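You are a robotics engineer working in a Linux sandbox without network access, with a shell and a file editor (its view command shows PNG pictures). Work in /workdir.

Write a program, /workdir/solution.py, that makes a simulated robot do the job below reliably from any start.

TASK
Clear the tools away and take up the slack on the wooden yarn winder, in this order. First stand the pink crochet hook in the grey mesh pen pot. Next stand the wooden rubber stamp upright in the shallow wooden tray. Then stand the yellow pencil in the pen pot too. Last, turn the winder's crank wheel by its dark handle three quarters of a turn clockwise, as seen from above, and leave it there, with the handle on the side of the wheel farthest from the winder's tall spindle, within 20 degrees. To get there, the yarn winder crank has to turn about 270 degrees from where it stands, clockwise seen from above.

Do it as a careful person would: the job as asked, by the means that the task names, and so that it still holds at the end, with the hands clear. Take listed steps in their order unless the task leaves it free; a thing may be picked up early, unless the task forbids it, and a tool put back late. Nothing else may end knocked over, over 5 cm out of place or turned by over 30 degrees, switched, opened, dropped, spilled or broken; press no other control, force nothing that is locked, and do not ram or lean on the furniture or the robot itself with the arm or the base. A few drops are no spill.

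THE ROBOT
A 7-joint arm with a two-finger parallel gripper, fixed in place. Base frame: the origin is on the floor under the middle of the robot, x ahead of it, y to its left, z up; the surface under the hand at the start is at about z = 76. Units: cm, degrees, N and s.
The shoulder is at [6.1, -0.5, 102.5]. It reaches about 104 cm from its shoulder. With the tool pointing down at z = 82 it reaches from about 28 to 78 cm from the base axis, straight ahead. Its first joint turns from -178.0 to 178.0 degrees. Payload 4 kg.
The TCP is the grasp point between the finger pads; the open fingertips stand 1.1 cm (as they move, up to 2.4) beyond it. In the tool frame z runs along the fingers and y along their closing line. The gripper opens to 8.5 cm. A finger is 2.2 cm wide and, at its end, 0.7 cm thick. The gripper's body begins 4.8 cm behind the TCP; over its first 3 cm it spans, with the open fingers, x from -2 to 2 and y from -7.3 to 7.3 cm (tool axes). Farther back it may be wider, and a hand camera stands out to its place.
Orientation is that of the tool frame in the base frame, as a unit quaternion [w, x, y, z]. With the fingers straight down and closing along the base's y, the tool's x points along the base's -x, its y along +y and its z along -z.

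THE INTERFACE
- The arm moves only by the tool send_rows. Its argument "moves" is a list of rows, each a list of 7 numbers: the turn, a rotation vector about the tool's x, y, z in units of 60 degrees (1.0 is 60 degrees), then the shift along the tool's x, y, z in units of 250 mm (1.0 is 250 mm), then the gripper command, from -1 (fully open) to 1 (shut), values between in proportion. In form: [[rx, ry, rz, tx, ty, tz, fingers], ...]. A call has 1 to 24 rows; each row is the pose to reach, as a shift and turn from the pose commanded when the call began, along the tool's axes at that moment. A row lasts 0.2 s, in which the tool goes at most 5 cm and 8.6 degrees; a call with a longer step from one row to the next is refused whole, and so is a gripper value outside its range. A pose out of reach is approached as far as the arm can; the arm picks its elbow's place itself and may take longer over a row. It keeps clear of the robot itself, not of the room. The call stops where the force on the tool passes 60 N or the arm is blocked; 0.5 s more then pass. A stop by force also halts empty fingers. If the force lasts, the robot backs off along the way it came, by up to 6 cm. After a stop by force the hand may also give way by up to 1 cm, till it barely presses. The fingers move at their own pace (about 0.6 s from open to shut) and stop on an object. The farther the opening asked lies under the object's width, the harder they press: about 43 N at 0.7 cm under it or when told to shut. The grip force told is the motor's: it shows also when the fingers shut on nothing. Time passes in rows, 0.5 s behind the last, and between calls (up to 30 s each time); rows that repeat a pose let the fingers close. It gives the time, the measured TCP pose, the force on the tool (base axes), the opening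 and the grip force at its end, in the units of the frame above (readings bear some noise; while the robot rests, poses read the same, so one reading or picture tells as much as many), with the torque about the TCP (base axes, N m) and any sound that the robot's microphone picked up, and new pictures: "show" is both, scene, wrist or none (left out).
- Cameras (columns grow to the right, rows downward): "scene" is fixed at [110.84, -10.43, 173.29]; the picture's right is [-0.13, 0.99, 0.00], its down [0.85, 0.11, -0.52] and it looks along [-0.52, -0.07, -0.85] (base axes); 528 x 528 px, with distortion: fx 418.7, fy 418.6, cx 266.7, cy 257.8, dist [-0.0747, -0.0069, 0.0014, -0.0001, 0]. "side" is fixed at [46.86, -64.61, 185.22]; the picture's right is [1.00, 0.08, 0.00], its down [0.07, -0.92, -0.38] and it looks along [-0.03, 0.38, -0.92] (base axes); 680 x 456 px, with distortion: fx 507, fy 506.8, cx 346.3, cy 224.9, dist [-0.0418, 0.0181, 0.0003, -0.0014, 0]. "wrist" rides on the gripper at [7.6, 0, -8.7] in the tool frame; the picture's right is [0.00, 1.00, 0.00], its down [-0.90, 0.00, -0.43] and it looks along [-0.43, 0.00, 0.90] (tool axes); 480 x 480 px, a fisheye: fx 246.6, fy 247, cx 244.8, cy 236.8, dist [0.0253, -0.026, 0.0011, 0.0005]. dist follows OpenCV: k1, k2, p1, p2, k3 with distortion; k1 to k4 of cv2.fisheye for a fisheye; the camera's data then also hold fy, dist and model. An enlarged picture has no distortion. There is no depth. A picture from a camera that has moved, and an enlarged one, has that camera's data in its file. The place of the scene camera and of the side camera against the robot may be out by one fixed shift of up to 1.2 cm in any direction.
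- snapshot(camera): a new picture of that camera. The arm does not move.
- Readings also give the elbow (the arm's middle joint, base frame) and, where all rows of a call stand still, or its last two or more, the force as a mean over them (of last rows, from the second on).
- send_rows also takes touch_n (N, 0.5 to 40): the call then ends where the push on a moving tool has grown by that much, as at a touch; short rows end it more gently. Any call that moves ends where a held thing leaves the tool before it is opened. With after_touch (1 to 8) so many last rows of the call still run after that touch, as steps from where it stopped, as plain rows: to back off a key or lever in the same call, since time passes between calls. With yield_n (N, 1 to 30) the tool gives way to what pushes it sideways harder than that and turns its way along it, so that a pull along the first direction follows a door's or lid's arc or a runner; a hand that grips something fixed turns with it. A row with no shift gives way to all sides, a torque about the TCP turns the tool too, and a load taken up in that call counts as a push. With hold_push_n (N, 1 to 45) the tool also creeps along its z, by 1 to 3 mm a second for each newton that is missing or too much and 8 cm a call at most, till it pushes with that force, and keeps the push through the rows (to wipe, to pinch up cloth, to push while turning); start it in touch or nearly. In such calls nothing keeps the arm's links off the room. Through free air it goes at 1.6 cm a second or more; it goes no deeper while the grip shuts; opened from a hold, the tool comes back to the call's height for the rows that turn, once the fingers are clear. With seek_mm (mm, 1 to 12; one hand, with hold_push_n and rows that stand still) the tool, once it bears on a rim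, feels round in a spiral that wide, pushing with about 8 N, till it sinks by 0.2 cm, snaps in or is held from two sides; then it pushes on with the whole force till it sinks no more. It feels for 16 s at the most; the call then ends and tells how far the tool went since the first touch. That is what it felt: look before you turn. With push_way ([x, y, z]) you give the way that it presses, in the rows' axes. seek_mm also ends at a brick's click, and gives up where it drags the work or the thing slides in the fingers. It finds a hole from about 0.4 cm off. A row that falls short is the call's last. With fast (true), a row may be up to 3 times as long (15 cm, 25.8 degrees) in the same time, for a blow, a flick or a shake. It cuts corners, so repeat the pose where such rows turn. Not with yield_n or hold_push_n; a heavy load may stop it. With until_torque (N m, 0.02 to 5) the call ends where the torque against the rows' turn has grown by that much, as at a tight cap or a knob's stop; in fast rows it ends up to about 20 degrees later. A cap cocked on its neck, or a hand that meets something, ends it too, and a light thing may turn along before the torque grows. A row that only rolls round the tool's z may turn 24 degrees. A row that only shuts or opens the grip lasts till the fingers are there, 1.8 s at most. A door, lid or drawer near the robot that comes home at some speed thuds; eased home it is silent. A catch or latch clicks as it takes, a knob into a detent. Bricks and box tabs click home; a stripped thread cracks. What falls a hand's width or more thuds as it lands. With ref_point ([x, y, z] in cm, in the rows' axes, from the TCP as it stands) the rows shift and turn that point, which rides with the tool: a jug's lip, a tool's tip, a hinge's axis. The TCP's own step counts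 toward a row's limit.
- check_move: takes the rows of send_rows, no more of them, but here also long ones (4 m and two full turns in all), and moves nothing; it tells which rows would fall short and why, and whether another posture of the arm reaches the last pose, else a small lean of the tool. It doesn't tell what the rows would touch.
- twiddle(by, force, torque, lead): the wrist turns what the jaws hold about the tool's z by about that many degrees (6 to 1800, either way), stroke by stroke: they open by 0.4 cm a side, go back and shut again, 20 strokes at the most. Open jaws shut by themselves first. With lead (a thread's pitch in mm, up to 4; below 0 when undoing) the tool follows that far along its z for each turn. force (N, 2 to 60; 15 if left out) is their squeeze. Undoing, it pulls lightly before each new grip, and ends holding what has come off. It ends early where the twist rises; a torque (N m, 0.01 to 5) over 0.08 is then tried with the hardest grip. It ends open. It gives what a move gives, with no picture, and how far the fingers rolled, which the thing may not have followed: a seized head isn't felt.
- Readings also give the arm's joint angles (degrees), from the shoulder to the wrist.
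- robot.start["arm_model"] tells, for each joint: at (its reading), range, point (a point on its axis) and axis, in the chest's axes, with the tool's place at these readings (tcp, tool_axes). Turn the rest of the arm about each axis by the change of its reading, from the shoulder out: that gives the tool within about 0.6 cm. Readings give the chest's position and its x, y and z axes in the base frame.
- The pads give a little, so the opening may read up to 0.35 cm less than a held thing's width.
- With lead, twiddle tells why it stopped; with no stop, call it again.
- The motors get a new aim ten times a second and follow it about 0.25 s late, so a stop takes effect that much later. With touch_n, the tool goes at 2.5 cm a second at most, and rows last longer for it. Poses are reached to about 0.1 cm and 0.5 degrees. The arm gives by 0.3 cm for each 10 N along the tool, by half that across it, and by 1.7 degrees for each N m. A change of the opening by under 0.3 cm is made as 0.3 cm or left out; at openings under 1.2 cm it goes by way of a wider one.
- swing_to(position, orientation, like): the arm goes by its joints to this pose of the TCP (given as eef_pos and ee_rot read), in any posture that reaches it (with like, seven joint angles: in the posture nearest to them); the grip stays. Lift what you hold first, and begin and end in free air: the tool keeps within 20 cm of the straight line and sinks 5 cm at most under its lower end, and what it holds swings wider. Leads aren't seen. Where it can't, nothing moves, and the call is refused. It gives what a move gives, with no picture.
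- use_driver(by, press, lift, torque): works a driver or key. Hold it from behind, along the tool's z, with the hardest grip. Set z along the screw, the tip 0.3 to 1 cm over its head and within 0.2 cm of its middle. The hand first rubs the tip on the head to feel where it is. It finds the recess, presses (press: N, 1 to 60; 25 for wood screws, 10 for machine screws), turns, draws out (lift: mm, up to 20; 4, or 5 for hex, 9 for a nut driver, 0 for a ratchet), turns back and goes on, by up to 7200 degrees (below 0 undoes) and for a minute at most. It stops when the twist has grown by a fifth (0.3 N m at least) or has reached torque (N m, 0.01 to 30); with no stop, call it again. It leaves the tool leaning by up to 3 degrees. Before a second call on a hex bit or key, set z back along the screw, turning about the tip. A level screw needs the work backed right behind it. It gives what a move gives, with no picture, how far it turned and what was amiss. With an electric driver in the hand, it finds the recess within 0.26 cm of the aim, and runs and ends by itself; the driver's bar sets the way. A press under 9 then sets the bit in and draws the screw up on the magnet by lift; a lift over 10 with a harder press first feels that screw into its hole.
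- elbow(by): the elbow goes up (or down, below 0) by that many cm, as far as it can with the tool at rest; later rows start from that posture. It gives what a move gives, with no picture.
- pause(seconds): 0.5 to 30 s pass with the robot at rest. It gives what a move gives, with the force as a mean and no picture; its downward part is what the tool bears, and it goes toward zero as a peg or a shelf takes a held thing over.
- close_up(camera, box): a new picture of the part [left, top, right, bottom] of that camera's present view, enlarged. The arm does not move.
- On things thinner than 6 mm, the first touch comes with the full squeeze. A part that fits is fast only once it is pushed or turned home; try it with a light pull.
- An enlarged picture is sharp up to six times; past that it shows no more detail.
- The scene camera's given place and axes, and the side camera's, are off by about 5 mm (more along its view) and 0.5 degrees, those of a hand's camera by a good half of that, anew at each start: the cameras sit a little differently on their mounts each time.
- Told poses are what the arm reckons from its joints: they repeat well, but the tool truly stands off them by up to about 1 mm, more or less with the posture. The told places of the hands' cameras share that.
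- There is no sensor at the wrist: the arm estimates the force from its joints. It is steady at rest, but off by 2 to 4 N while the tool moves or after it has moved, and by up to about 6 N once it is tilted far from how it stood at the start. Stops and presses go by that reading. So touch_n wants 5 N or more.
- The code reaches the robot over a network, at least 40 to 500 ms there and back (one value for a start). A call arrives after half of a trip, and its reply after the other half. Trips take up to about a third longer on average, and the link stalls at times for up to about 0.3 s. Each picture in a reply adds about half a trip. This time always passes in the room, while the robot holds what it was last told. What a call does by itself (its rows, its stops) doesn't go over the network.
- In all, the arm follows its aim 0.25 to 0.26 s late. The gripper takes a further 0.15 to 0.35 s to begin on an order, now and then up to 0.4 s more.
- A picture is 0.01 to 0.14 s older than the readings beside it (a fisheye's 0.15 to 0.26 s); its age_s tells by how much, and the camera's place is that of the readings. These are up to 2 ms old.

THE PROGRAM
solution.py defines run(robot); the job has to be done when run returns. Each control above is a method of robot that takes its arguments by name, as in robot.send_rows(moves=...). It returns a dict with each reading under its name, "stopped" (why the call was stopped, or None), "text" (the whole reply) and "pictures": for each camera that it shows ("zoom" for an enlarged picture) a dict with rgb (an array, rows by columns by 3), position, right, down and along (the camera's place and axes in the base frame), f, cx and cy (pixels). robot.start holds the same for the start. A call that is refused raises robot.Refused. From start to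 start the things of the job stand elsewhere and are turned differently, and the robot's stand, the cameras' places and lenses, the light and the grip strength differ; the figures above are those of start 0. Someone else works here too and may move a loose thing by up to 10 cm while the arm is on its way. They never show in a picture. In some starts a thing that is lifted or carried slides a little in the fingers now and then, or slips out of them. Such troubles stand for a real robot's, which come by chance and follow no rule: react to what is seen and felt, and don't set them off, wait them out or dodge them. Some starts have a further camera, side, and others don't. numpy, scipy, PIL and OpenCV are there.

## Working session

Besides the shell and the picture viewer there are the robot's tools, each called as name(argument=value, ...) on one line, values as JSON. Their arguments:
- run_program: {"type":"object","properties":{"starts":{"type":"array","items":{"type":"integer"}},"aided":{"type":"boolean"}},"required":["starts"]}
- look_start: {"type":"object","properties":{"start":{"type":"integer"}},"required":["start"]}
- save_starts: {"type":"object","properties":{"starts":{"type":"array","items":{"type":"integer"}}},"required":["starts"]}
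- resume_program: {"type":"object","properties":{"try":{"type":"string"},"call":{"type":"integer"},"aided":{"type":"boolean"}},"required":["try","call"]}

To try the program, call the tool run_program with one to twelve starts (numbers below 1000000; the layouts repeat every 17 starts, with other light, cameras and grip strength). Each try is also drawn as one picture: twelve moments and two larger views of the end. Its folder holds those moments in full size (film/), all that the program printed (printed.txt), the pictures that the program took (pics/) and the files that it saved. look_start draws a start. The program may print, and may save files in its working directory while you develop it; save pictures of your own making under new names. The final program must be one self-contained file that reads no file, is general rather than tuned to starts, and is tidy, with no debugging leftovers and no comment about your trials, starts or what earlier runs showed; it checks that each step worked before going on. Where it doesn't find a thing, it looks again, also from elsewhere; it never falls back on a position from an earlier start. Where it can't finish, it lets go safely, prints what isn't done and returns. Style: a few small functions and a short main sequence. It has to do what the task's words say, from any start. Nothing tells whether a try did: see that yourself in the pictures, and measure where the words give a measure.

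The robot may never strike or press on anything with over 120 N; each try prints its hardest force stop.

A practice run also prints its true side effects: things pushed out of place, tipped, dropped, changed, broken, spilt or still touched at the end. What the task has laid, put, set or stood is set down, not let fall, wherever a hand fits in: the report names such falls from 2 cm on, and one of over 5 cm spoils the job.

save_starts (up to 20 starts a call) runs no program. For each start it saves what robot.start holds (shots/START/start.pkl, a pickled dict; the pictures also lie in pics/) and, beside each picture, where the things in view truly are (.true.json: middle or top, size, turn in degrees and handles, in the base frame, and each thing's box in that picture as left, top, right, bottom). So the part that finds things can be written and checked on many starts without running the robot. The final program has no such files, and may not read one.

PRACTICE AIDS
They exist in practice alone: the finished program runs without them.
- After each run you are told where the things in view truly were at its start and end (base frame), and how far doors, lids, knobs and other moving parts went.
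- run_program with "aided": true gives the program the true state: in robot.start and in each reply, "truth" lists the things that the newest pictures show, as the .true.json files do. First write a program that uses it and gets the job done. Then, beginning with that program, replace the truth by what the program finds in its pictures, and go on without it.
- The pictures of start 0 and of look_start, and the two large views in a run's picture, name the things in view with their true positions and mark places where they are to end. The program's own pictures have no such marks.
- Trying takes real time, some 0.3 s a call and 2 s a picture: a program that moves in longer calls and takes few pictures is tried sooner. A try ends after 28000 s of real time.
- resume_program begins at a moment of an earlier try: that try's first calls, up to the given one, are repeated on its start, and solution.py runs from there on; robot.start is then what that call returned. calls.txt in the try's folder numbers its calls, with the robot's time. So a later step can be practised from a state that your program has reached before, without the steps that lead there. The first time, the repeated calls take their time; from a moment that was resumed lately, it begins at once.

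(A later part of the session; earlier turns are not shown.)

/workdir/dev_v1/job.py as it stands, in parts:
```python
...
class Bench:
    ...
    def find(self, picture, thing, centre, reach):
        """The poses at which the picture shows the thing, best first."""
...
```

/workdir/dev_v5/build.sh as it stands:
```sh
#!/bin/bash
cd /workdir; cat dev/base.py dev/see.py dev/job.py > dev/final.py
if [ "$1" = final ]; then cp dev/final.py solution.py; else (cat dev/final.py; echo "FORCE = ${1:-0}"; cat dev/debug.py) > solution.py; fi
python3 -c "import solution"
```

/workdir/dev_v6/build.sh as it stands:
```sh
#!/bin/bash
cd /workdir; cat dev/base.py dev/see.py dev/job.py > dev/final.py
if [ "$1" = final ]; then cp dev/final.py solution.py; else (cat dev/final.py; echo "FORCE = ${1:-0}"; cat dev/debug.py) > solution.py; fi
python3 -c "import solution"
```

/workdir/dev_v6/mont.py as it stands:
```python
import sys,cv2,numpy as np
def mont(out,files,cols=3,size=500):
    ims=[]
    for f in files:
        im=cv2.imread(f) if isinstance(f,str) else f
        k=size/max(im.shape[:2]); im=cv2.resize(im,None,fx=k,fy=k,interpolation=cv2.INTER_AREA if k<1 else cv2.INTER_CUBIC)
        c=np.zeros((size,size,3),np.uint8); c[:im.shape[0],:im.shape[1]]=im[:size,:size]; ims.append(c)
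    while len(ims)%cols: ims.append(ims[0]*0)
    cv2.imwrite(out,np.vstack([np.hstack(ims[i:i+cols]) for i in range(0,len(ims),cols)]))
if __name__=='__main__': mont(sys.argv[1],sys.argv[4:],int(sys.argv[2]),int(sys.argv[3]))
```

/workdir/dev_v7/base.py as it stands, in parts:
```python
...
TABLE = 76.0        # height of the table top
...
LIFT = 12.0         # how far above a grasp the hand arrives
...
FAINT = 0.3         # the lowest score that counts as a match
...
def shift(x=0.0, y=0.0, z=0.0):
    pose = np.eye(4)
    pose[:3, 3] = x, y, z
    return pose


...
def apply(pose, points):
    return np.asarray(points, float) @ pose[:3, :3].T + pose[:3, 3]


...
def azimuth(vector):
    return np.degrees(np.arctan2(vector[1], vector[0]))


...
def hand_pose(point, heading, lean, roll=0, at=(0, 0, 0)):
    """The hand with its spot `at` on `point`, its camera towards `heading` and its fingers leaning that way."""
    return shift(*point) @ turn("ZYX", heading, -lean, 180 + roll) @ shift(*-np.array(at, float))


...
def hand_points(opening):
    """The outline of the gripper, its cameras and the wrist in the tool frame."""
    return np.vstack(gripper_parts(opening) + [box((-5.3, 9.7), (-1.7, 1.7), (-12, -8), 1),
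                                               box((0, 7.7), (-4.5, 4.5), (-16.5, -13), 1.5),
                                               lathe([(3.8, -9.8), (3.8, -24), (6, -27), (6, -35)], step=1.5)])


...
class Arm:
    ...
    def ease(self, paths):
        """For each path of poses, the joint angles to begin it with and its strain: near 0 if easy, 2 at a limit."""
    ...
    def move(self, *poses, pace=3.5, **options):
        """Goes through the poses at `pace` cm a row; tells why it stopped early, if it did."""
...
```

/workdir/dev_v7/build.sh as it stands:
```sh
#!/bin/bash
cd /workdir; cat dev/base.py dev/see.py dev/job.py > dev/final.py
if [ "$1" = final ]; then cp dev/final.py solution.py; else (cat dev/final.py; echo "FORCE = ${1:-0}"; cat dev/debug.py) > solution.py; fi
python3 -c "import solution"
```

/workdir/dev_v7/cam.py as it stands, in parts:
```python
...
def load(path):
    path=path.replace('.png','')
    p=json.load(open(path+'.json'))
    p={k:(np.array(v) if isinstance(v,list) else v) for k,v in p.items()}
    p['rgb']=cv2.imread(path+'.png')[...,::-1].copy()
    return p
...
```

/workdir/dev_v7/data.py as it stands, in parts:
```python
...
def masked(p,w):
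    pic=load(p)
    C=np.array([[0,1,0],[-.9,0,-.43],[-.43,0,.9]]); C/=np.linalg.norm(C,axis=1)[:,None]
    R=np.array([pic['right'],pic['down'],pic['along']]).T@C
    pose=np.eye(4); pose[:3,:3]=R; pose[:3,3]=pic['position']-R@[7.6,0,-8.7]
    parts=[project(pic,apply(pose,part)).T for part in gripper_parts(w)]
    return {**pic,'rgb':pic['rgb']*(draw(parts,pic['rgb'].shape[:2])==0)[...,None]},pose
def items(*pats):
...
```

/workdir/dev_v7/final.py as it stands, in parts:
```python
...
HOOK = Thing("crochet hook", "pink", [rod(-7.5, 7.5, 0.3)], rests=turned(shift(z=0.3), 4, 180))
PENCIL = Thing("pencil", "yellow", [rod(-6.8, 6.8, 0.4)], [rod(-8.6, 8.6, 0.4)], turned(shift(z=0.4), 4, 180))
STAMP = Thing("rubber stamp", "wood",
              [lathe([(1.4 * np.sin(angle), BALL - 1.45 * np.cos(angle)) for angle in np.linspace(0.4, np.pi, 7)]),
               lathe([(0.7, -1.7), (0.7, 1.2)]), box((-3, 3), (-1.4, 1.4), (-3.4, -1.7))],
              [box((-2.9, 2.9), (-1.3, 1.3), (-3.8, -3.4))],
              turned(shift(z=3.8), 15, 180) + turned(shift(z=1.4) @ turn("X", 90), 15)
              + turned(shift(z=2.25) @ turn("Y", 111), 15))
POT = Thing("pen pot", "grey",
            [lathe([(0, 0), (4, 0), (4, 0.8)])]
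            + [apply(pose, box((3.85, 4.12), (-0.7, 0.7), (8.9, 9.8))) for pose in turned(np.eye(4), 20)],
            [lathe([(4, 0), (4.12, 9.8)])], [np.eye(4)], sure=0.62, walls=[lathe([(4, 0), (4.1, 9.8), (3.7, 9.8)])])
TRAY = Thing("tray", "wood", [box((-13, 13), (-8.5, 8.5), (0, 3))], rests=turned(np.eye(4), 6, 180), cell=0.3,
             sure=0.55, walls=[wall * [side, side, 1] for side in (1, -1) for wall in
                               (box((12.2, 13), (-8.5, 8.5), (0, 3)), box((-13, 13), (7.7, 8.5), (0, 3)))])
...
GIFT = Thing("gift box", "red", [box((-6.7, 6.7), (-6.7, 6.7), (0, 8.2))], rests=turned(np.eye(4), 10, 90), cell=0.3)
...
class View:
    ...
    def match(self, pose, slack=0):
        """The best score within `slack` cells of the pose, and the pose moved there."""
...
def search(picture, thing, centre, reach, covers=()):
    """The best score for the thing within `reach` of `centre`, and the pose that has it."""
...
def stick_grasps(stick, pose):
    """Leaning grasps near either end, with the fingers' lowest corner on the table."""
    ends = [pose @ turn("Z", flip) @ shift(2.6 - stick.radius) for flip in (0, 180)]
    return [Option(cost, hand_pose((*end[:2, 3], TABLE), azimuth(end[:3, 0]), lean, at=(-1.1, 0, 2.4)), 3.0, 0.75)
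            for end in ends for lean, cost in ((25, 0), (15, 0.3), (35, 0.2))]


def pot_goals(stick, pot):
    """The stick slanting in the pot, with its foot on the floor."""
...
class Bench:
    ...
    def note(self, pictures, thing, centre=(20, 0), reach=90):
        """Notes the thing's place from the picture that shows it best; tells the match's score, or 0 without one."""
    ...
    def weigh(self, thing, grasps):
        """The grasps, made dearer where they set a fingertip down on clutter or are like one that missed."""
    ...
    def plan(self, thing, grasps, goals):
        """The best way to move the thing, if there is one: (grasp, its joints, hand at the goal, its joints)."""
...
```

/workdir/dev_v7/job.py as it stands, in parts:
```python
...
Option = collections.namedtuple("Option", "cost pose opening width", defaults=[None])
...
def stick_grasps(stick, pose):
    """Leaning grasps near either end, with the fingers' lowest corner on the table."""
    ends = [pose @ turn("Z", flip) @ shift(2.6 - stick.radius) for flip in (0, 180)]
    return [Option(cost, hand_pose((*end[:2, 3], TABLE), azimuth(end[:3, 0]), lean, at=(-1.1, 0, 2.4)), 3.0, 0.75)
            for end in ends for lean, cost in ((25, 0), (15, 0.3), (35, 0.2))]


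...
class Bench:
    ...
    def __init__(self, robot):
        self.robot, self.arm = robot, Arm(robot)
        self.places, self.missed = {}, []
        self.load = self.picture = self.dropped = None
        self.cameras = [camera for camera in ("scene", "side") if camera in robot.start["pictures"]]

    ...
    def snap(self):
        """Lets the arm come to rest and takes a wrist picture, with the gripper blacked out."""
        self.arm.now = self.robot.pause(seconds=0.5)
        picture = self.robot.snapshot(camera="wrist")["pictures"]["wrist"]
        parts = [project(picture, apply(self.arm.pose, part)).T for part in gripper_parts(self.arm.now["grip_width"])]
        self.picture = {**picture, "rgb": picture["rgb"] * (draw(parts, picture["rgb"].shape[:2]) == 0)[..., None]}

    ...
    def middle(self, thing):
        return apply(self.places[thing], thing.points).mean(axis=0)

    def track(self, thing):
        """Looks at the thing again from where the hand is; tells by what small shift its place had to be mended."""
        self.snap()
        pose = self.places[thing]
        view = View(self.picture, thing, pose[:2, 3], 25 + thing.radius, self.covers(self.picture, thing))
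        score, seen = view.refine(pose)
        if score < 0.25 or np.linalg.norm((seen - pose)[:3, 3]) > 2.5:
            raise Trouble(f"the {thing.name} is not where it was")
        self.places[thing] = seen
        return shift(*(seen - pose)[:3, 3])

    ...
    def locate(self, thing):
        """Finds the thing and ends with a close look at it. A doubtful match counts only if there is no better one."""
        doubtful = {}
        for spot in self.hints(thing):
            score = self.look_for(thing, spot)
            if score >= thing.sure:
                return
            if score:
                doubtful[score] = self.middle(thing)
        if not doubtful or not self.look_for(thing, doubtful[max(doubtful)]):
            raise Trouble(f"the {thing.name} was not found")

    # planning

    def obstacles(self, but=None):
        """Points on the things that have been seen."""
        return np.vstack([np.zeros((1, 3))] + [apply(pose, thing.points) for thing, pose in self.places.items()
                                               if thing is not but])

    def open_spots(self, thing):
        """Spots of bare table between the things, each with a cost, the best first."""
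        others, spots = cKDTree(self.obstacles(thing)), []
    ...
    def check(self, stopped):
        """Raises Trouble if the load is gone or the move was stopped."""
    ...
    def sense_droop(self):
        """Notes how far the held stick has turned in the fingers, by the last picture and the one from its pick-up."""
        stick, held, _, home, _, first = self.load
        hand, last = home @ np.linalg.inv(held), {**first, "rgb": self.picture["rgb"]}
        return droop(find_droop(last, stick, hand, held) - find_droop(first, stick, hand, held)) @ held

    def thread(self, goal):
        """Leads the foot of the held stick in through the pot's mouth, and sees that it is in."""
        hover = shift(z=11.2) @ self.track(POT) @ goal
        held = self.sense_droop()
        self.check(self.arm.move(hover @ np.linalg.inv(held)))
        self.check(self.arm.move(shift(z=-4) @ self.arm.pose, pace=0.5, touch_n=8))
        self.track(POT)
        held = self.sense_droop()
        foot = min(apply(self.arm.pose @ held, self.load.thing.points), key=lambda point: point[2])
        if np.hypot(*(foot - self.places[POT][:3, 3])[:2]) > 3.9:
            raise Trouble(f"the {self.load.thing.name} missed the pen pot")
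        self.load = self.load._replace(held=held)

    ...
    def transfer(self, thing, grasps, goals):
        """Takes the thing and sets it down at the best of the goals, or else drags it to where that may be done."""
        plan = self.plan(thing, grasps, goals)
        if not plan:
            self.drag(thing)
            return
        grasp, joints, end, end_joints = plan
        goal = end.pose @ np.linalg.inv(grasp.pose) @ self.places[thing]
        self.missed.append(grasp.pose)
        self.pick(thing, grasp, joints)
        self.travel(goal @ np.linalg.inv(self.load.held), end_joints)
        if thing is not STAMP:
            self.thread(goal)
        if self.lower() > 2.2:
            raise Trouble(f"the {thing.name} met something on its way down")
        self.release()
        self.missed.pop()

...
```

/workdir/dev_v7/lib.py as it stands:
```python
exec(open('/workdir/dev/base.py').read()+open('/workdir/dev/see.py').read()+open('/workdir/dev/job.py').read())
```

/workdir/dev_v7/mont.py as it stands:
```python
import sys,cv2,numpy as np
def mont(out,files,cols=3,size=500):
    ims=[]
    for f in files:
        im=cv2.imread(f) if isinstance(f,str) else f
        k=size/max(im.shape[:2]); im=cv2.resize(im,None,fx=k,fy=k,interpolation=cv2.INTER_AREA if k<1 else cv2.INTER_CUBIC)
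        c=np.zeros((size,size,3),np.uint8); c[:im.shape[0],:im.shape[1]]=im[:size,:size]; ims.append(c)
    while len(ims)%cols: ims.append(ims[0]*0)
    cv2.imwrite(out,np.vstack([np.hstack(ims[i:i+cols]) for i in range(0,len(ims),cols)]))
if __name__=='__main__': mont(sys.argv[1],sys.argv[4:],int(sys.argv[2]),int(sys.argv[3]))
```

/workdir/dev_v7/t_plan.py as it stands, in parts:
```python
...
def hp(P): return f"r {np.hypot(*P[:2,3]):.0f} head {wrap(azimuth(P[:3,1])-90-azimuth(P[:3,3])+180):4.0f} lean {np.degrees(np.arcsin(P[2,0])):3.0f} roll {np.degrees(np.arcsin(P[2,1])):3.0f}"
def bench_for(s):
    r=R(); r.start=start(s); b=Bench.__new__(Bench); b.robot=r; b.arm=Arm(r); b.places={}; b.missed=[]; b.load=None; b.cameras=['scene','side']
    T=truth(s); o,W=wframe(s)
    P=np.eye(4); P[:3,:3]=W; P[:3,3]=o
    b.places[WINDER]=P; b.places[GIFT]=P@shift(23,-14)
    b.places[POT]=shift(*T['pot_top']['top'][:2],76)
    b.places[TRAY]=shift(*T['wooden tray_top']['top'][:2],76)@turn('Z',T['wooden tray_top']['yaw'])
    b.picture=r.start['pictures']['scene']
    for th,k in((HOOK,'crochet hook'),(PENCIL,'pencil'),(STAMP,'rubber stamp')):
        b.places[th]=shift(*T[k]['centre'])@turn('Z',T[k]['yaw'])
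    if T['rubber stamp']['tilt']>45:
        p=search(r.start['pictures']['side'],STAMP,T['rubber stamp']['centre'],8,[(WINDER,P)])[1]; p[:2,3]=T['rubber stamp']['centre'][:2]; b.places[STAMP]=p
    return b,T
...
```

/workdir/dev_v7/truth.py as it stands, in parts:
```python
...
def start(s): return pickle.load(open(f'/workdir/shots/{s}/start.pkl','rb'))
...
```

View /workdir/pics/potfail.png

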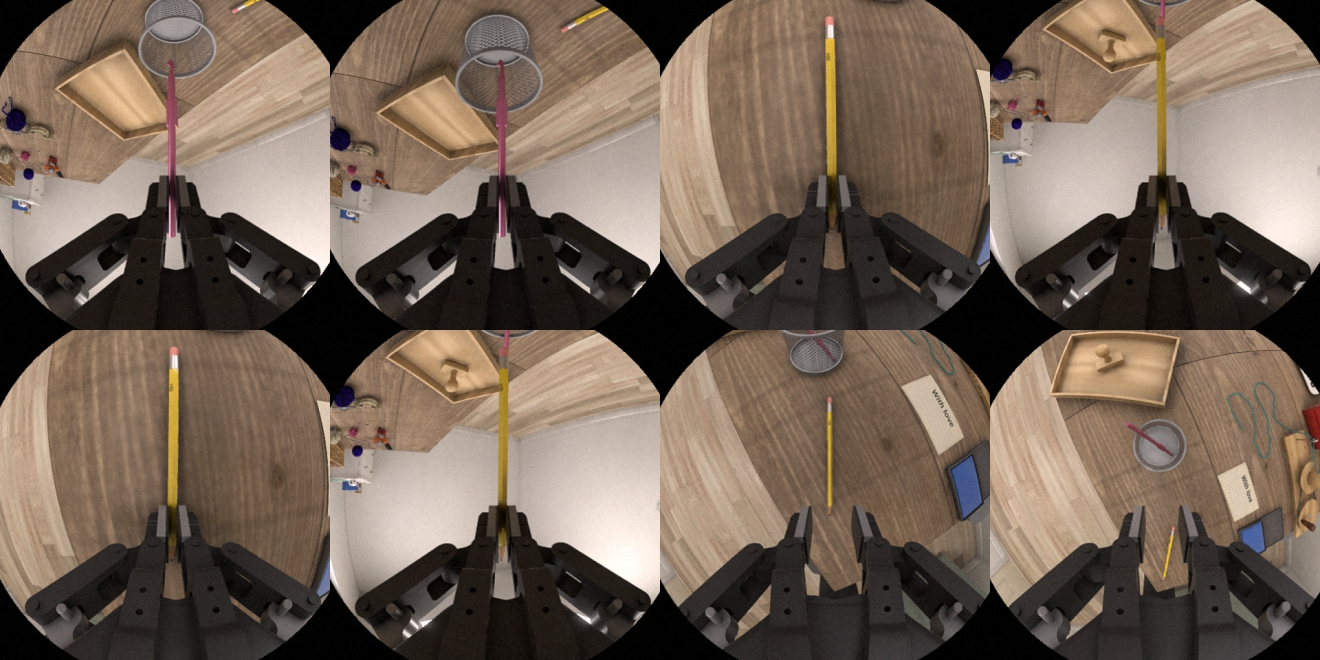

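```bash
cd /workdir && cat > dev/t_lean.py <<'E'
import sys; sys.path.insert(0,'dev')
from data import *; import pickle
st=collections.defaultdict(list)
for f in sorted(glob.glob('runs/0*/log.txt')):
    if int(f[5:8])<14: continue
    lean=None;k=0
    for l in open(f):
        m=re.search(r'plan .*w 0.75.*-> .* lean (-?\d+)',l)
        if m: lean=int(round(int(m[1])/5)*5); k=0
        m=re.search(r'track pen pot ([\d.]+) moved ([\d.]+) err \[(.*?)\]',l)
        if m: st[lean,k].append((float(m[1]),np.hypot(*map(float,m[3].split())))); k+=1
        if 'pen pot is not where' in l: print(f,lean,k,l.strip())
for k in sorted(st):
    a=np.array(st[k]); print(k,len(a),'score min %.2f med %.2f'%(a[:,0].min(),np.median(a[:,0])),'err max %.2f med %.2f'%(a[:,1].max(),np.median(a[:,1])))
F=[]
for f in glob.glob('runs/0*/pics/000_wrist.json'):
    import json; j=json.load(open(f)); F.append((j['f'],j['cy']))
F=np.array(F); print(len(F),'f',F[:,0].min(),F[:,0].max(),'cy',F[:,1].min(),F[:,1].max(), 'half field',np.degrees(F[:,1]/F[:,0]).min(),np.degrees(F[:,1]/F[:,0]).max())
j=json.load(open('runs/028_start62006/pics/000_wrist.json')); print(j['f'],j['cy'])
E
python3 dev/t_lean.py; echo; awk '{printf "%s ", substr($4,1,2)}' runs/028_start62010/calls.txt | sed 's/pa sn/L/g; s/se/m/g' | tr -d ' '; echo; ls runs/028_start62010/pics | grep png | tr '\n' ' '
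```

```text
runs/018_start3412/log.txt -65 0 note the pen pot is not where it was (0.03)
runs/018_start3412/log.txt -65 0 note the pen pot is not where it was (0.11)
runs/018_start3412/log.txt -65 0 note the pen pot is not where it was (0.08)
runs/018_start3412/log.txt -65 0 note the pen pot is not where it was (0.02)
(-65, 0) 5 score min 0.53 med 0.57 err max 0.66 med 0.22
(-65, 1) 5 score min 0.61 med 0.70 err max 0.71 med 0.25
(-55, 0) 10 score min 0.31 med 0.51 err max 0.49 med 0.30
(-55, 1) 10 score min 0.52 med 0.64 err max 0.52 med 0.28
(-45, 0) 74 score min 0.37 med 0.78 err max 40.58 med 0.30
(-45, 1) 64 score min 0.29 med 0.73 err max 41.88 med 0.27
(-35, 0) 1 score min 0.77 med 0.77 err max 0.28 med 0.28
(-35, 1) 1 score min 0.69 med 0.69 err max 0.27 med 0.27
111 f 246.6 246.6 cy 236.8 236.8 half field 55.01881828344646 55.01881828344646
246.6 236.8

mmLmswLmLmmLmmmmmmmmLmswLmmLmmmmmmmmLmLmmLmmmmmmmmLmLmmLmmmmmmmmLmLmmLmmmmmmmmswLmswLmmLmmmmmmmmLmLmLmmLmmmmLmLmmLmmmmmswLmswLmLmLmmLmmmmmmmmmLmLmLmswLmswLmmLmmmmLmmLmmLmmmmmswLmswLmLmmmmmmmmmLmmmmmmmmmLmmmmmmmmmLmmmmmmmmmL
000_scene.png 000_side.png 000_wrist.png 005_wrist.png 010_wrist.png 014_wrist.png 019_wrist.png 032_wrist.png 037_wrist.png 043_wrist.png 055_wrist.png 059_wrist.png 064_wrist.png 077_wrist.png 080_wrist.png 085_wrist.png 097_wrist.png 100_wrist.png 105_wrist.png 118_wrist.png 122_wrist.png 127_wrist.png 138_wrist.png 142_wrist.png 145_wrist.png 149_wrist.png 156_wrist.png 159_wrist.png 163_wrist.png 172_wrist.png 177_wrist.png 180_wrist.png 183_wrist.png 188_wrist.png 200_wrist.png 203_wrist.png 207_wrist.png 211_wrist.png 215_wrist.png 220_wrist.png 226_wrist.png 231_wrist.png 235_wrist.png 244_wrist.png 248_wrist.png 251_wrist.png 263_wrist.png 275_wrist.png 287_wrist.png 299_wrist.png 
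```

View /workdir/runs/028_start62010/film.png

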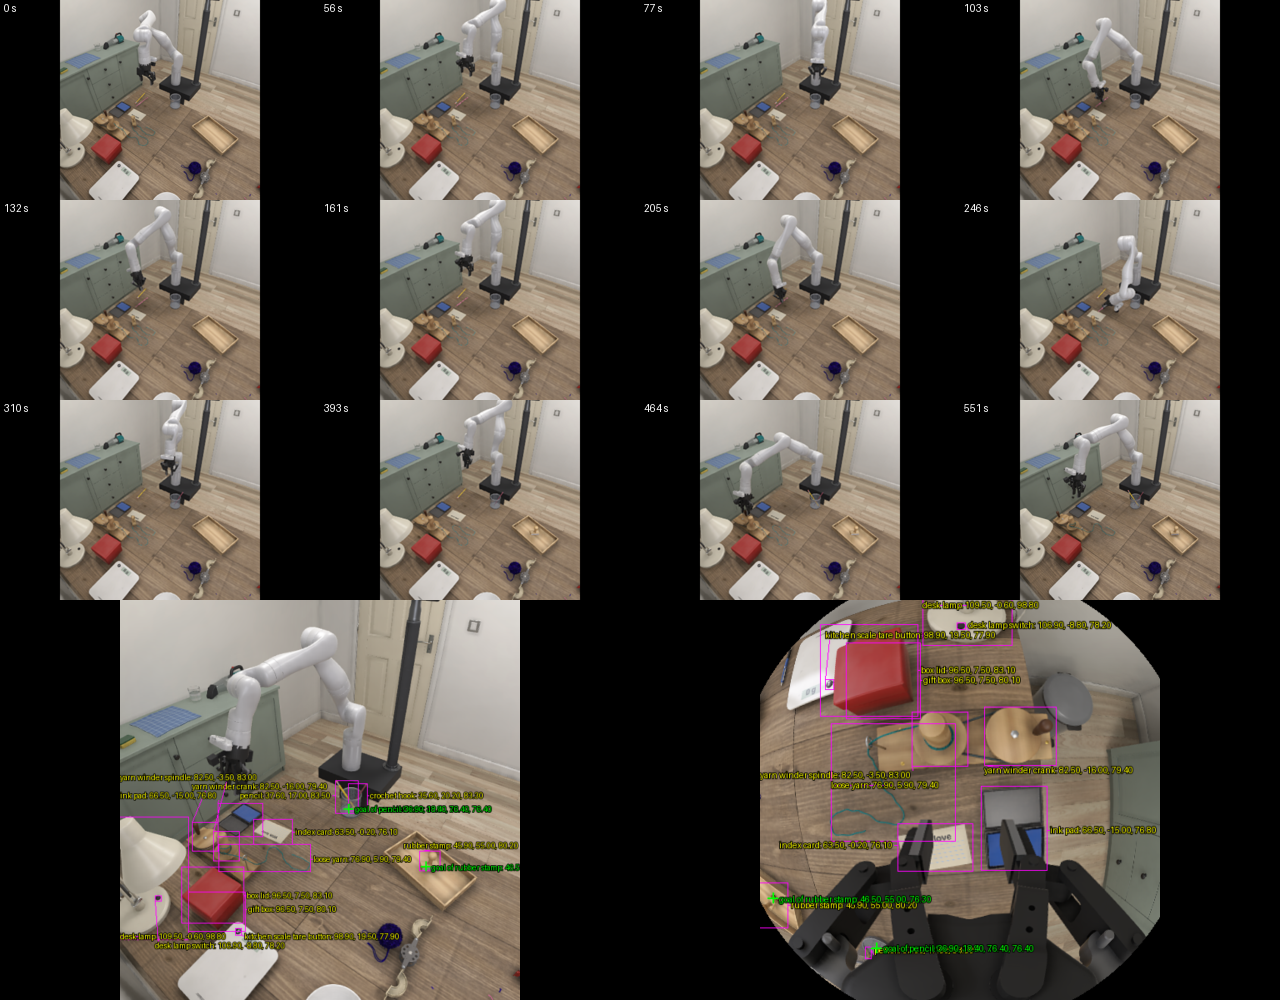

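```bash
cd /workdir && d=runs/028_start62010/pics; python3 dev/mont.py pics/m.png 4 330 $d/010_wrist.png $d/014_wrist.png $d/019_wrist.png $d/037_wrist.png $d/059_wrist.png $d/080_wrist.png $d/100_wrist.png $d/122_wrist.png; cat > dev/t_c11.py <<'E'
import sys; sys.path.insert(0,'dev')
from t_plan import *
from data import masked; from cam import load
d='runs/028_start62010/pics/'
b,T=bench_for(11); b.robot.start['pictures']={k:load(d+'000_'+k) for k in('scene','side')}
P=lambda f,w=8.5:masked(d+f+'_wrist.png',w)[0]
for th in (PENCIL,STAMP,TRAY,GIFT): print(th.name,b.places[th][:3,3],end=' -> '); print(b.note(list(b.robot.start['pictures'].values()),th),b.places[th][:3,3],azimuth(b.places[th][:,0]))
b.note([P('010')],POT,(37,18),8); b.picture=P('014'); print(b.note([b.picture],HOOK,(49,-7),18),b.places[HOOK][:3,3],azimuth(b.places[HOOK][:,0]),b.places[POT][:3,3])
G=list(b.weigh(HOOK,stick_grasps(HOOK,b.places[HOOK])))
paths=np.array([[shift(z=h)@o.pose for h in (LIFT,8,5,2.5,1,0)] for o in G]); j,st=b.arm.ease(paths)
obs={t.name[-4:]:cKDTree(apply(p,t.points)) for t,p in b.places.items() if t is not HOOK}
for o,s,p,q in zip(G,st,paths,j):
    pts=np.vstack([apply(x,hand_points(3)) for x in p]); print(hp(o.pose),'%.2f %.2f'%(o.cost,s),q.round(),{k:round(float(ob.query(pts)[0].min()),2) for k,ob in obs.items() if ob.query(pts)[0].min()<3})
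print(b.plan(HOOK,stick_grasps(HOOK,b.places[HOOK]),pot_goals(HOOK,b.places[POT])) is not None)
E
OMP_NUM_THREADS=1 python3 dev/t_c11.py
```

```text
pencil [ 45.9 -11.6  76.4] -> 0.7402729392051697 [45.66 -9.7  76.4 ] 10.399648459919877
rubber stamp [70.2  3.8 79.9] -> 0.7648187875747681 [68.66  2.86 79.8 ] 44.770015048815495
tray [46.5 55.  76. ] -> 0.8104137778282166 [45.33 54.33 76.  ] 71.22672907246523
gift box [96.5  7.5 76. ] -> 0.7439970374107361 [94.92  6.46 76.  ] 76.57636203089807
0.7930358052253723 [48.87 -7.09 76.3 ] 177.57544284648847 [36.84 18.2  76.  ]
r 54 head -175 lean  25 roll   0 0.02 0.76 [   8.   54.   37.   61.  -21.   97. -158.] {'ncil': 0.11}
r 54 head -175 lean  15 roll   0 0.32 0.60 [  13.   46.   41.   75.  -24.   83. -155.] {'ncil': 0.13}
r 55 head -175 lean  35 roll   0 0.22 1.88 [  -1.   60.   17.   46.   -8.  110. -168.] {'ncil': 0.16}
r 44 head    6 lean  25 roll   0 0.00 21.33 [ 45.  26.  78. 134. -71.  37.  82.] {'ncil': 0.25}
r 45 head    6 lean  15 roll   0 0.30 0.79 [ 26.  18.  47. 124. -32.  33.  41.] {'ncil': 0.1}
r 44 head    7 lean  35 roll   0 0.20 155.89 [  43.   25.   79.  144. -100.   39.  114.] {'ncil': 0.34}
False
```

View /workdir/pics/m.png

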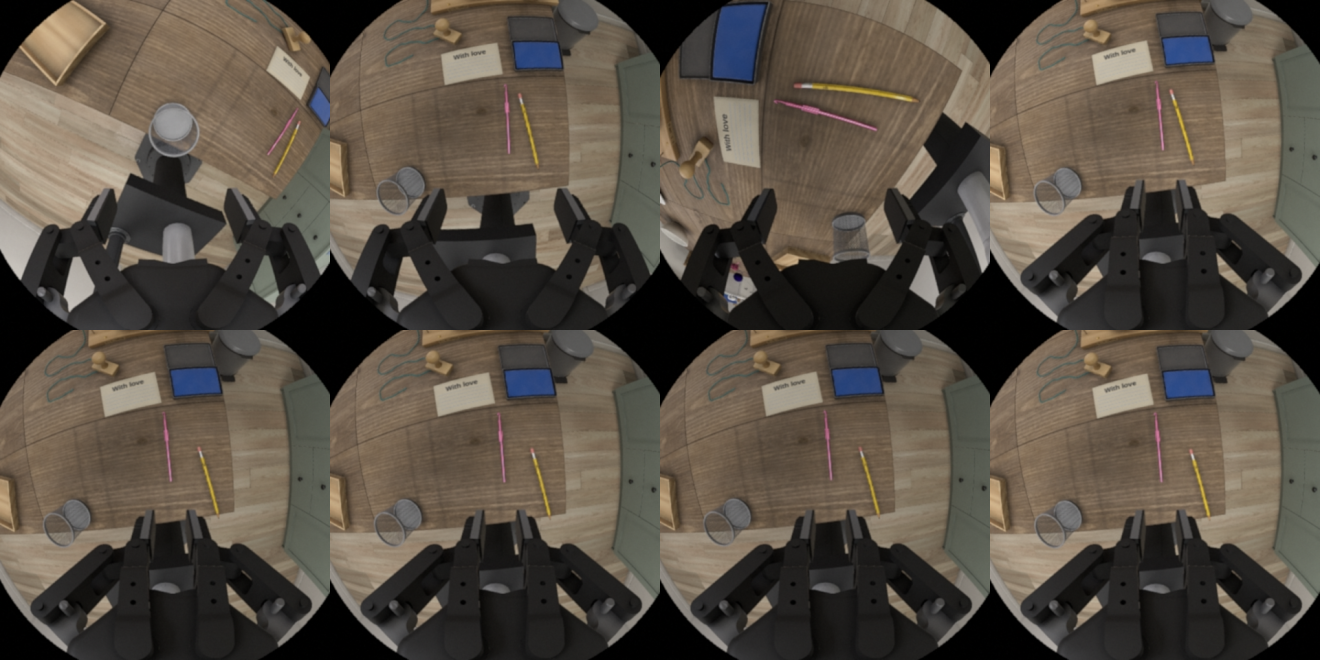

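```bash
cd /workdir && python3 - <<'E'
s=open('dev/job.py').read()
def rep(a,b):
    global s
    assert s.count(a)==1,a
    s=s.replace(a,b)
rep('''    return [Option(cost, hand_pose((*end[:2, 3], TABLE), azimuth(end[:3, 0]), lean, at=(-1.1, 0, 2.4)), 3.0, 0.75)
            for end in ends for lean, cost in ((25, 0), (15, 0.3), (35, 0.2))]
''','''    hands = [(cost, hand_pose((*end[:2, 3], TABLE), azimuth(end[:3, 0]), lean, at=(-1.1, 0, 2.4)))
             for end in ends for lean, cost in ((25, 0), (15, 0.3), (35, 0.2))]
    return [Option(cost + extra, hand, opening, 0.75) for cost, hand in hands for opening, extra in ((3, 0), (2, 0.8))]
''')
rep('''        self.places, self.missed = {}, []
''','''        self.places, self.visited, self.missed = {}, set(), []
''')
rep('''        doubtful = {}
        for spot''','''        self.visited.add(thing)
        doubtful = {}
        for spot''')
rep('''    # planning
''','''    def look_around(self, thing):
        """Mends, by the last picture, the places of the thing's neighbours that have only been seen from afar."""
        for other in [other for other in self.places if other not in self.visited]:
            if np.linalg.norm(self.middle(other) - self.middle(thing)) < 12 + other.radius:
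                self.note([self.picture], other, self.middle(other), 4)

    # planning
''')
rep('''        plan = self.plan(thing, grasps, goals)
        if not plan:
            self.drag''','''        self.look_around(thing)
        plan = self.plan(thing, grasps, goals)
        if not plan:
            self.drag''')
rep('''        hover = shift(z=11.2) @ self.track(POT) @ goal
        held = self.sense_droop()
        self.check(self.arm.move(hover @ np.linalg.inv(held)))
''','''        self.snap()
        hover = shift(z=11.2) @ goal
        self.check(self.arm.move(hover @ np.linalg.inv(self.sense_droop())))
        hover = self.track(POT) @ hover
        self.check(self.arm.move(hover @ np.linalg.inv(self.sense_droop())))
''')
open('dev/job.py','w').write(s)
E
sed -i 's/b.missed=\[\];/b.missed=[]; b.visited=set();/' dev/t_plan.py
cat dev/runpics.py; cat > dev/t_near.py <<'E'
import sys; sys.path.insert(0,'dev')
from data import *; from multiprocessing import Pool
cv2.setNumThreads(1)
KEY={PENCIL:'pencil',STAMP:'rubber stamp',TRAY:'wooden tray',GIFT:'gift box'}
def one(it):
    s,n,p,w,info,T=it; out=[]
    m=re.match(r'search (crochet hook|rubber stamp|pencil) [\d.]+ \[(.*?)\]',info)
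    if not m or not T: return out
    c=np.array(m[2].split(),float); pic=None
    T={t['name']:t for t in (T.values() if isinstance(T,dict) else T) if 'centre' in t}
    for th in {'crochet hook':(PENCIL,STAMP,TRAY,GIFT),'rubber stamp':(PENCIL,GIFT),'pencil':(GIFT,)}[m[1]]:
        t=T.get(KEY[th])
        if t and np.hypot(*(np.array(t['centre'])-c)[:2])<12+th.radius:
            pic=pic or masked(p,w)[0]; g=np.array(t['centre'])[:2]+np.random.default_rng(n).uniform(-1.5,1.5,2)
            sc,pose=find(pic,th,g,4); out.append((th.name,sc,np.hypot(*(pose[:2,3]-t['centre'][:2])) if pose is not None else 0,s,n))
    return out
if __name__=='__main__':
    its=list(items('015','016','017','018','019','027'))
    with Pool(2) as P: R=sum(P.map(one,its,4),[])
    for name in {r[0] for r in R}:
        a=np.array([r[1:3] for r in R if r[0]==name]); ok=a[:,0]>=FAINT
        print(name,len(a),'accepted',ok.sum(),'score min %.2f'%a[:,0].min(),'err med %.2f max %.2f'%(np.median(a[ok,1]),a[ok,1].max()))
    print([(r[0],round(r[1],2),round(r[2],1),*r[3:]) for r in R if r[1]>=FAINT and r[2]>1.2])
E
OMP_NUM_THREADS=1 timeout 500 python3 dev/t_near.py
```

```text
import glob,json,re,numpy as np
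from cam import load
def pics(run):
    """[(call, picture, truth dict)] of an aided run"""
    d=glob.glob(f'/workdir/runs/{run}')[0]
    P=sorted(f for f in glob.glob(d+'/pics/*.png') if not f.split('/')[-1].startswith('000'))
    T=sorted(glob.glob(d+'/truth_*.json'))
    out=[]
    for p,t in zip(P,T):
        tr={x['name']+('_top' if 'top' in x else ''):x for x in json.load(open(t))}
        out.append((int(t[-8:-5]),p,tr))
    return out
gift box 37 accepted 37 score min 0.33 err med 0.92 max 2.00
pencil 69 accepted 65 score min 0.20 err med 0.56 max 1.15
[('gift box', np.float64(0.59), np.float64(1.4), '1132', 44), ('gift box', np.float64(0.79), np.float64(1.5), '1703', 35), ('gift box', np.float64(0.58), np.float64(1.3), '1704', 42), ('gift box', np.float64(0.33), np.float64(1.5), '1708', 63), ('gift box', np.float64(0.69), np.float64(1.4), '1708', 67), ('gift box', np.float64(0.69), np.float64(1.8), '1710', 61), ('gift box', np.float64(0.72), np.float64(1.8), '1710', 80), ('gift box', np.float64(0.64), np.float64(1.2), '1713', 66), ('gift box', np.float64(0.52), np.float64(2.0), '3408', 45), ('gift box', np.float64(0.44), np.float64(1.5), '3414', 43), ('gift box', np.float64(0.77), np.float64(1.6), '1702', 65), ('gift box', np.float64(0.78), np.float64(1.5), '1703', 39), ('gift box', np.float64(0.61), np.float64(1.9), '1710', 62), ('gift box', np.float64(0.84), np.float64(1.6), '1710', 78)]
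```

```bash
cd /workdir && python3 - <<'E'
s=open('dev/job.py').read()
def rep(a,b):
    global s
    assert s.count(a)==1,a
    s=s.replace(a,b)
rep("self.places, self.visited, self.missed = {}, set(), []","self.places, self.missed = {}, []")
rep("        self.visited.add(thing)\n","")
rep('''        """Mends, by the last picture, the places of the thing's neighbours that have only been seen from afar."""
        for other in [other for other in self.places if other not in self.visited]:
            if np.linalg.norm(self.middle(other) - self.middle(thing)) < 12 + other.radius:
''','''        """Mends the places of the tools next to the thing by the last picture, as they were only seen from afar."""
        for other in {PENCIL, STAMP} & self.places.keys() - {thing}:
            if np.linalg.norm(self.middle(other) - self.middle(thing)) < 12 + other.radius:
''')
open('dev/job.py','w').write(s)
E
cat > dev/force_lean.py <<'E'

_g0, _p0 = stick_grasps, pot_goals
def stick_grasps(stick, pose):
    return [g._replace(cost=g.cost + 2 * (abs(g.pose[2, 0] - 0.259) > 0.02)) for g in _g0(stick, pose)]
def pot_goals(stick, pot):
    return [(c + 2 * (abs(p[2, 0]) < 0.97), p) for c, p in _p0(stick, pot)]
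E
dev/build.sh; cat dev/force_lean.py >> solution.py; python3 -c "import solution"
```

```text
(no output)
```

run_program(starts=[62006,62010,62001,62009], aided=true)

```text
start 62006: the program ran to its end; ended at 353 s after 149 calls; force stops 0; side effects: none; picture: runs/029_start62006/film.png
truly, at the start (base frame, cm): crochet hook middle [45.6, 4.4, 76.3], turned 159.0 degrees; pot top [67.6, 26.5, 76.4], turned -56.0 degrees; rubber stamp middle [75.9, 0.5, 80.0], turned 80.0 degrees; wooden tray top [81.5, 42.7, 76.3], turned 100.0 degrees; pencil middle [52.2, 20.7, 76.4], turned -144.0 degrees; yarn winder crank middle [68.3, -19.5, 79.4], turned to 0.0 degrees (shut 0.0, open 360.0); pen pot middle [67.6, 26.5, 80.9], turned -56.0 degrees; index card middle [65.1, 5.0, 76.1], turned -132.0 degrees
truly, at the end (base frame, cm): crochet hook middle [68.4, 26.0, 82.6], turned 139.0 degrees; pot top [67.6, 26.4, 76.4], turned -56.0 degrees; rubber stamp middle [81.4, 42.8, 80.2], turned -169.0 degrees; wooden tray top [81.5, 42.7, 76.3], turned 100.0 degrees; pencil middle [68.3, 24.6, 83.7], turned -36.0 degrees; yarn winder crank middle [68.3, -20.1, 79.4], turned to 267.5 degrees (shut 0.0, open 360.0); yarn winder spindle middle [77.1, -11.3, 83.0], turned to 802.6 degrees (shut 0.0, open 360.0); loose yarn middle [79.8, -0.8, 79.4]; ink pad middle [57.6, -8.1, 76.8], turned -135.0 degrees; box lid middle [94.8, -13.4, 83.1], turned -131.0 degrees; index card middle [65.1, 5.0, 76.1], turned -132.0 degrees; gift box middle [94.8, -13.4, 80.1], turned -131.0 degrees; desk lamp middle [98.3, -28.3, 98.8], turned 150.0 degrees; desk lamp switch middle [90.6, -32.2, 78.2], slid to -0.0 (shut 0.0, open 0.2); kitchen scale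 tare button middle [104.9, -6.6, 77.9], slid to -0.0 (shut 0.0, open 0.2)
truly, parts that move: yarn winder crank turns from 0 (shut) to 360 (open) degrees: 0 at the start, -2.3 to 267.5 on the way, 267.5 at the end; yarn winder spindle turns from 0 (shut) to 360 (open) degrees: 0 at the start, -6.9 to 802.6 on the way, 802.6 at the end; desk lamp switch slides from 0 (shut) to 2 (open) mm: -0 at the start, -0 to -0 on the way, -0 at the end; kitchen scale tare button slides from 0 (shut) to 2 (open) mm: -0 at the start, -0 to -0 on the way, -0 at the end; cream second upper arch turns from 0 (shut) to 180 (open) degrees: 168 at the start, 168 to 168 on the way, 168 at the end; cream second lower arch turns from 0 (shut) to 180 (open) degrees: 168 at the start, 168 to 168 on the way, 168 at the end
Done.

start 62010: the program ran to its end; ended at 412 s after 189 calls; force stops 0; side effects: none; picture: runs/029_start62010/film.png
truly, at the start (base frame, cm): crochet hook middle [49.3, -7.0, 76.3], turned -3.0 degrees; pot top [37.0, 18.3, 76.4], turned 125.0 degrees; rubber stamp middle [70.2, 3.8, 79.9], turned 52.0 degrees; wooden tray top [46.5, 55.0, 76.3], turned -109.0 degrees; pencil middle [45.9, -11.6, 76.4], turned -170.0 degrees; yarn winder crank middle [82.1, -15.5, 79.4], turned to 0.0 degrees (shut 0.0, open 360.0); index card middle [62.5, -0.5, 76.1], turned -87.0 degrees; pen pot middle [37.0, 18.3, 80.9], turned 125.0 degrees; ink pad middle [66.5, -15.0, 76.8], turned -90.0 degrees; loose yarn middle [75.7, 12.9, 77.3]; yarn winder spindle middle [82.5, -3.5, 83.0], turned to 0.0 degrees (shut 0.0, open 360.0)
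truly, at the end (base frame, cm): crochet hook middle [36.7, 20.6, 83.4], turned -85.0 degrees; pot top [37.0, 18.3, 76.4], turned 125.0 degrees; rubber stamp middle [45.9, 54.7, 80.2], turned -110.0 degrees; wooden tray top [46.4, 55.1, 76.3], turned -109.0 degrees; pencil middle [37.7, 20.0, 83.6], turned -78.0 degrees; yarn winder crank middle [82.5, -15.9, 79.4], turned to 265.8 degrees (shut 0.0, open 360.0); yarn winder spindle middle [82.5, -3.5, 83.0], turned to 797.5 degrees (shut 0.0, open 360.0); loose yarn middle [76.9, 6.0, 79.4]; ink pad middle [66.5, -15.0, 76.8], turned -90.0 degrees; index card middle [62.5, -0.5, 76.1], turned -87.0 degrees; box lid middle [96.5, 7.5, 83.1], turned -86.0 degrees; gift box middle [96.5, 7.5, 80.1], turned -86.0 degrees; desk lamp middle [109.5, -0.6, 98.8], turned -165.0 degrees; desk lamp switch middle [106.9, -8.8, 78.2], slid to -0.0 (shut 0.0, open 0.2); kitchen scale tare button middle [98.9, 19.5, 77.9], slid to -0.0 (shut 0.0, open 0.2)
truly, parts that move: yarn winder crank turns from 0 (shut) to 360 (open) degrees: 0 at the start, 0 to 265.8 on the way, 265.8 at the end; yarn winder spindle turns from 0 (shut) to 360 (open) degrees: 0 at the start, 0 to 797.5 on the way, 797.5 at the end; desk lamp switch slides from 0 (shut) to 2 (open) mm: -0 at the start, -0 to -0 on the way, -0 at the end; kitchen scale tare button slides from 0 (shut) to 2 (open) mm: -0 at the start, -0 to -0 on the way, -0 at the end; cream second upper arch turns from 0 (shut) to 180 (open) degrees: 168 at the start, 168 to 168 on the way, 168 at the end; cream second lower arch turns from 0 (shut) to 180 (open) degrees: 168 at the start, 168 to 168 on the way, 168 at the end
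the rubber stamp slipped out
the pencil slipped out
Done.

start 62001: the program ran to its end; ended at 378 s after 163 calls; force stops 0; side effects: none; picture: runs/029_start62001/film.png
truly, at the start (base frame, cm): crochet hook middle [34.0, -27.7, 76.3], turned 144.0 degrees; pot top [84.9, -37.3, 76.4], turned 5.0 degrees; rubber stamp middle [51.1, -47.6, 79.8], turned -21.0 degrees; wooden tray top [89.5, -19.4, 76.3], turned -169.0 degrees; pencil middle [55.8, -21.2, 76.4], turned -81.0 degrees; yarn winder crank middle [34.5, -57.1, 79.4], turned to 0.0 degrees (shut 0.0, open 360.0); index card middle [49.5, -37.5, 76.1], turned -177.0 degrees; ink pad middle [35.0, -41.5, 76.8], turned 180.0 degrees; yarn winder spindle middle [46.5, -57.5, 83.0], turned to 0.0 degrees (shut 0.0, open 360.0); loose yarn middle [62.9, -50.7, 77.3]; pen pot middle [84.9, -37.3, 80.9], turned 5.0 degrees
truly, at the end (base frame, cm): crochet hook middle [85.4, -38.1, 82.5], turned 126.0 degrees; pot top [84.9, -37.3, 76.4], turned 5.0 degrees; rubber stamp middle [89.9, -19.5, 80.2], turned 100.0 degrees; wooden tray top [89.5, -19.4, 76.3], turned -169.0 degrees; pencil middle [85.2, -39.0, 83.6], turned 128.0 degrees; yarn winder crank middle [34.1, -57.4, 79.4], turned to 277.7 degrees (shut 0.0, open 360.0); yarn winder spindle middle [46.5, -57.5, 83.0], turned to 833.0 degrees (shut 0.0, open 360.0); loose yarn middle [55.7, -52.1, 79.5]; ink pad middle [35.0, -41.5, 76.8], turned 180.0 degrees; index card middle [49.5, -37.5, 76.1], turned -177.0 degrees; box lid middle [57.5, -71.5, 83.1], turned -176.0 degrees; gift box middle [57.5, -71.5, 80.1], turned -176.0 degrees; desk lamp middle [49.4, -84.5, 98.8], turned 105.0 degrees; desk lamp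 switch middle [41.3, -81.9, 78.2], slid to -0.0 (shut 0.0, open 0.2); kitchen scale tare button middle [69.5, -73.9, 77.9], slid to -0.0 (shut 0.0, open 0.2)
truly, parts that move: yarn winder crank turns from 0 (shut) to 360 (open) degrees: 0 at the start, 0 to 277.7 on the way, 277.7 at the end; yarn winder spindle turns from 0 (shut) to 360 (open) degrees: 0 at the start, 0 to 833.1 on the way, 833 at the end; desk lamp switch slides from 0 (shut) to 2 (open) mm: -0 at the start, -0 to -0 on the way, -0 at the end; kitchen scale tare button slides from 0 (shut) to 2 (open) mm: -0 at the start, -0 to -0 on the way, -0 at the end; cream second upper arch turns from 0 (shut) to 180 (open) degrees: 168 at the start, 168 to 168 on the way, 168 at the end; cream second lower arch turns from 0 (shut) to 180 (open) degrees: 168 at the start, 168 to 168 on the way, 168 at the end
the arm fell short
Done.

start 62009: the program ran to its end; ended at 467 s after 216 calls; force stops 0; side effects: none; picture: runs/029_start62009/film.png
truly, at the start (base frame, cm): crochet hook middle [33.1, 45.8, 76.3], turned 167.0 degrees; pot top [48.4, 52.2, 76.4], turned -85.0 degrees; rubber stamp middle [62.9, 40.6, 79.8], turned 99.0 degrees; wooden tray top [42.9, 74.4, 76.3], turned -86.0 degrees; pencil middle [35.6, 26.3, 76.4], turned 52.0 degrees; yarn winder crank middle [72.1, 24.5, 79.4], turned to 0.0 degrees (shut 0.0, open 360.0); pen pot middle [48.4, 52.2, 80.9], turned -85.0 degrees; index card middle [52.5, 39.5, 76.1], turned -87.0 degrees; ink pad middle [56.5, 25.0, 76.8], turned -90.0 degrees
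truly, at the end (base frame, cm): crochet hook middle [48.8, 53.4, 82.8], turned 108.0 degrees; pot top [48.4, 52.2, 76.4], turned -85.0 degrees; rubber stamp middle [42.7, 74.2, 80.2], turned 169.0 degrees; wooden tray top [42.9, 74.4, 76.3], turned -86.0 degrees; pencil middle [47.3, 53.4, 83.5], turned -62.0 degrees; yarn winder crank middle [72.5, 24.1, 79.4], turned to 269.7 degrees (shut 0.0, open 360.0); yarn winder spindle middle [72.5, 36.5, 83.0], turned to 809.0 degrees (shut 0.0, open 360.0); loose yarn middle [67.0, 45.8, 79.4]; ink pad middle [56.5, 25.0, 76.8], turned -90.0 degrees; index card middle [52.5, 39.5, 76.1], turned -87.0 degrees; box lid middle [86.5, 47.5, 83.1], turned -86.0 degrees; gift box middle [86.5, 47.5, 80.1], turned -86.0 degrees; pen pot middle [48.4, 52.2, 80.9], turned -85.0 degrees; desk lamp middle [99.5, 39.4, 98.8], turned -165.0 degrees; desk lamp switch middle [96.9, 31.3, 78.2], slid to -0.0 (shut 0.0, open 0.2); kitchen scale tare button middle [88.9, 59.5, 77.9], slid to -0.0 (shut 0.0, open 0.2)
truly, parts that move: yarn winder crank turns from 0 (shut) to 360 (open) degrees: 0 at the start, 0 to 269.7 on the way, 269.7 at the end; yarn winder spindle turns from 0 (shut) to 360 (open) degrees: 0 at the start, 0 to 809 on the way, 809 at the end; desk lamp switch slides from 0 (shut) to 2 (open) mm: -0 at the start, -0 to -0 on the way, -0 at the end; kitchen scale tare button slides from 0 (shut) to 2 (open) mm: -0 at the start, -0 to -0 on the way, -0 at the end; cream second upper arch turns from 0 (shut) to 180 (open) degrees: 168 at the start, 168 to 168 on the way, 168 at the end; cream second lower arch turns from 0 (shut) to 180 (open) degrees: 168 at the start, 168 to 168 on the way, 168 at the end
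the pen pot is not where it was
the pen pot is not where it was
Done.
```

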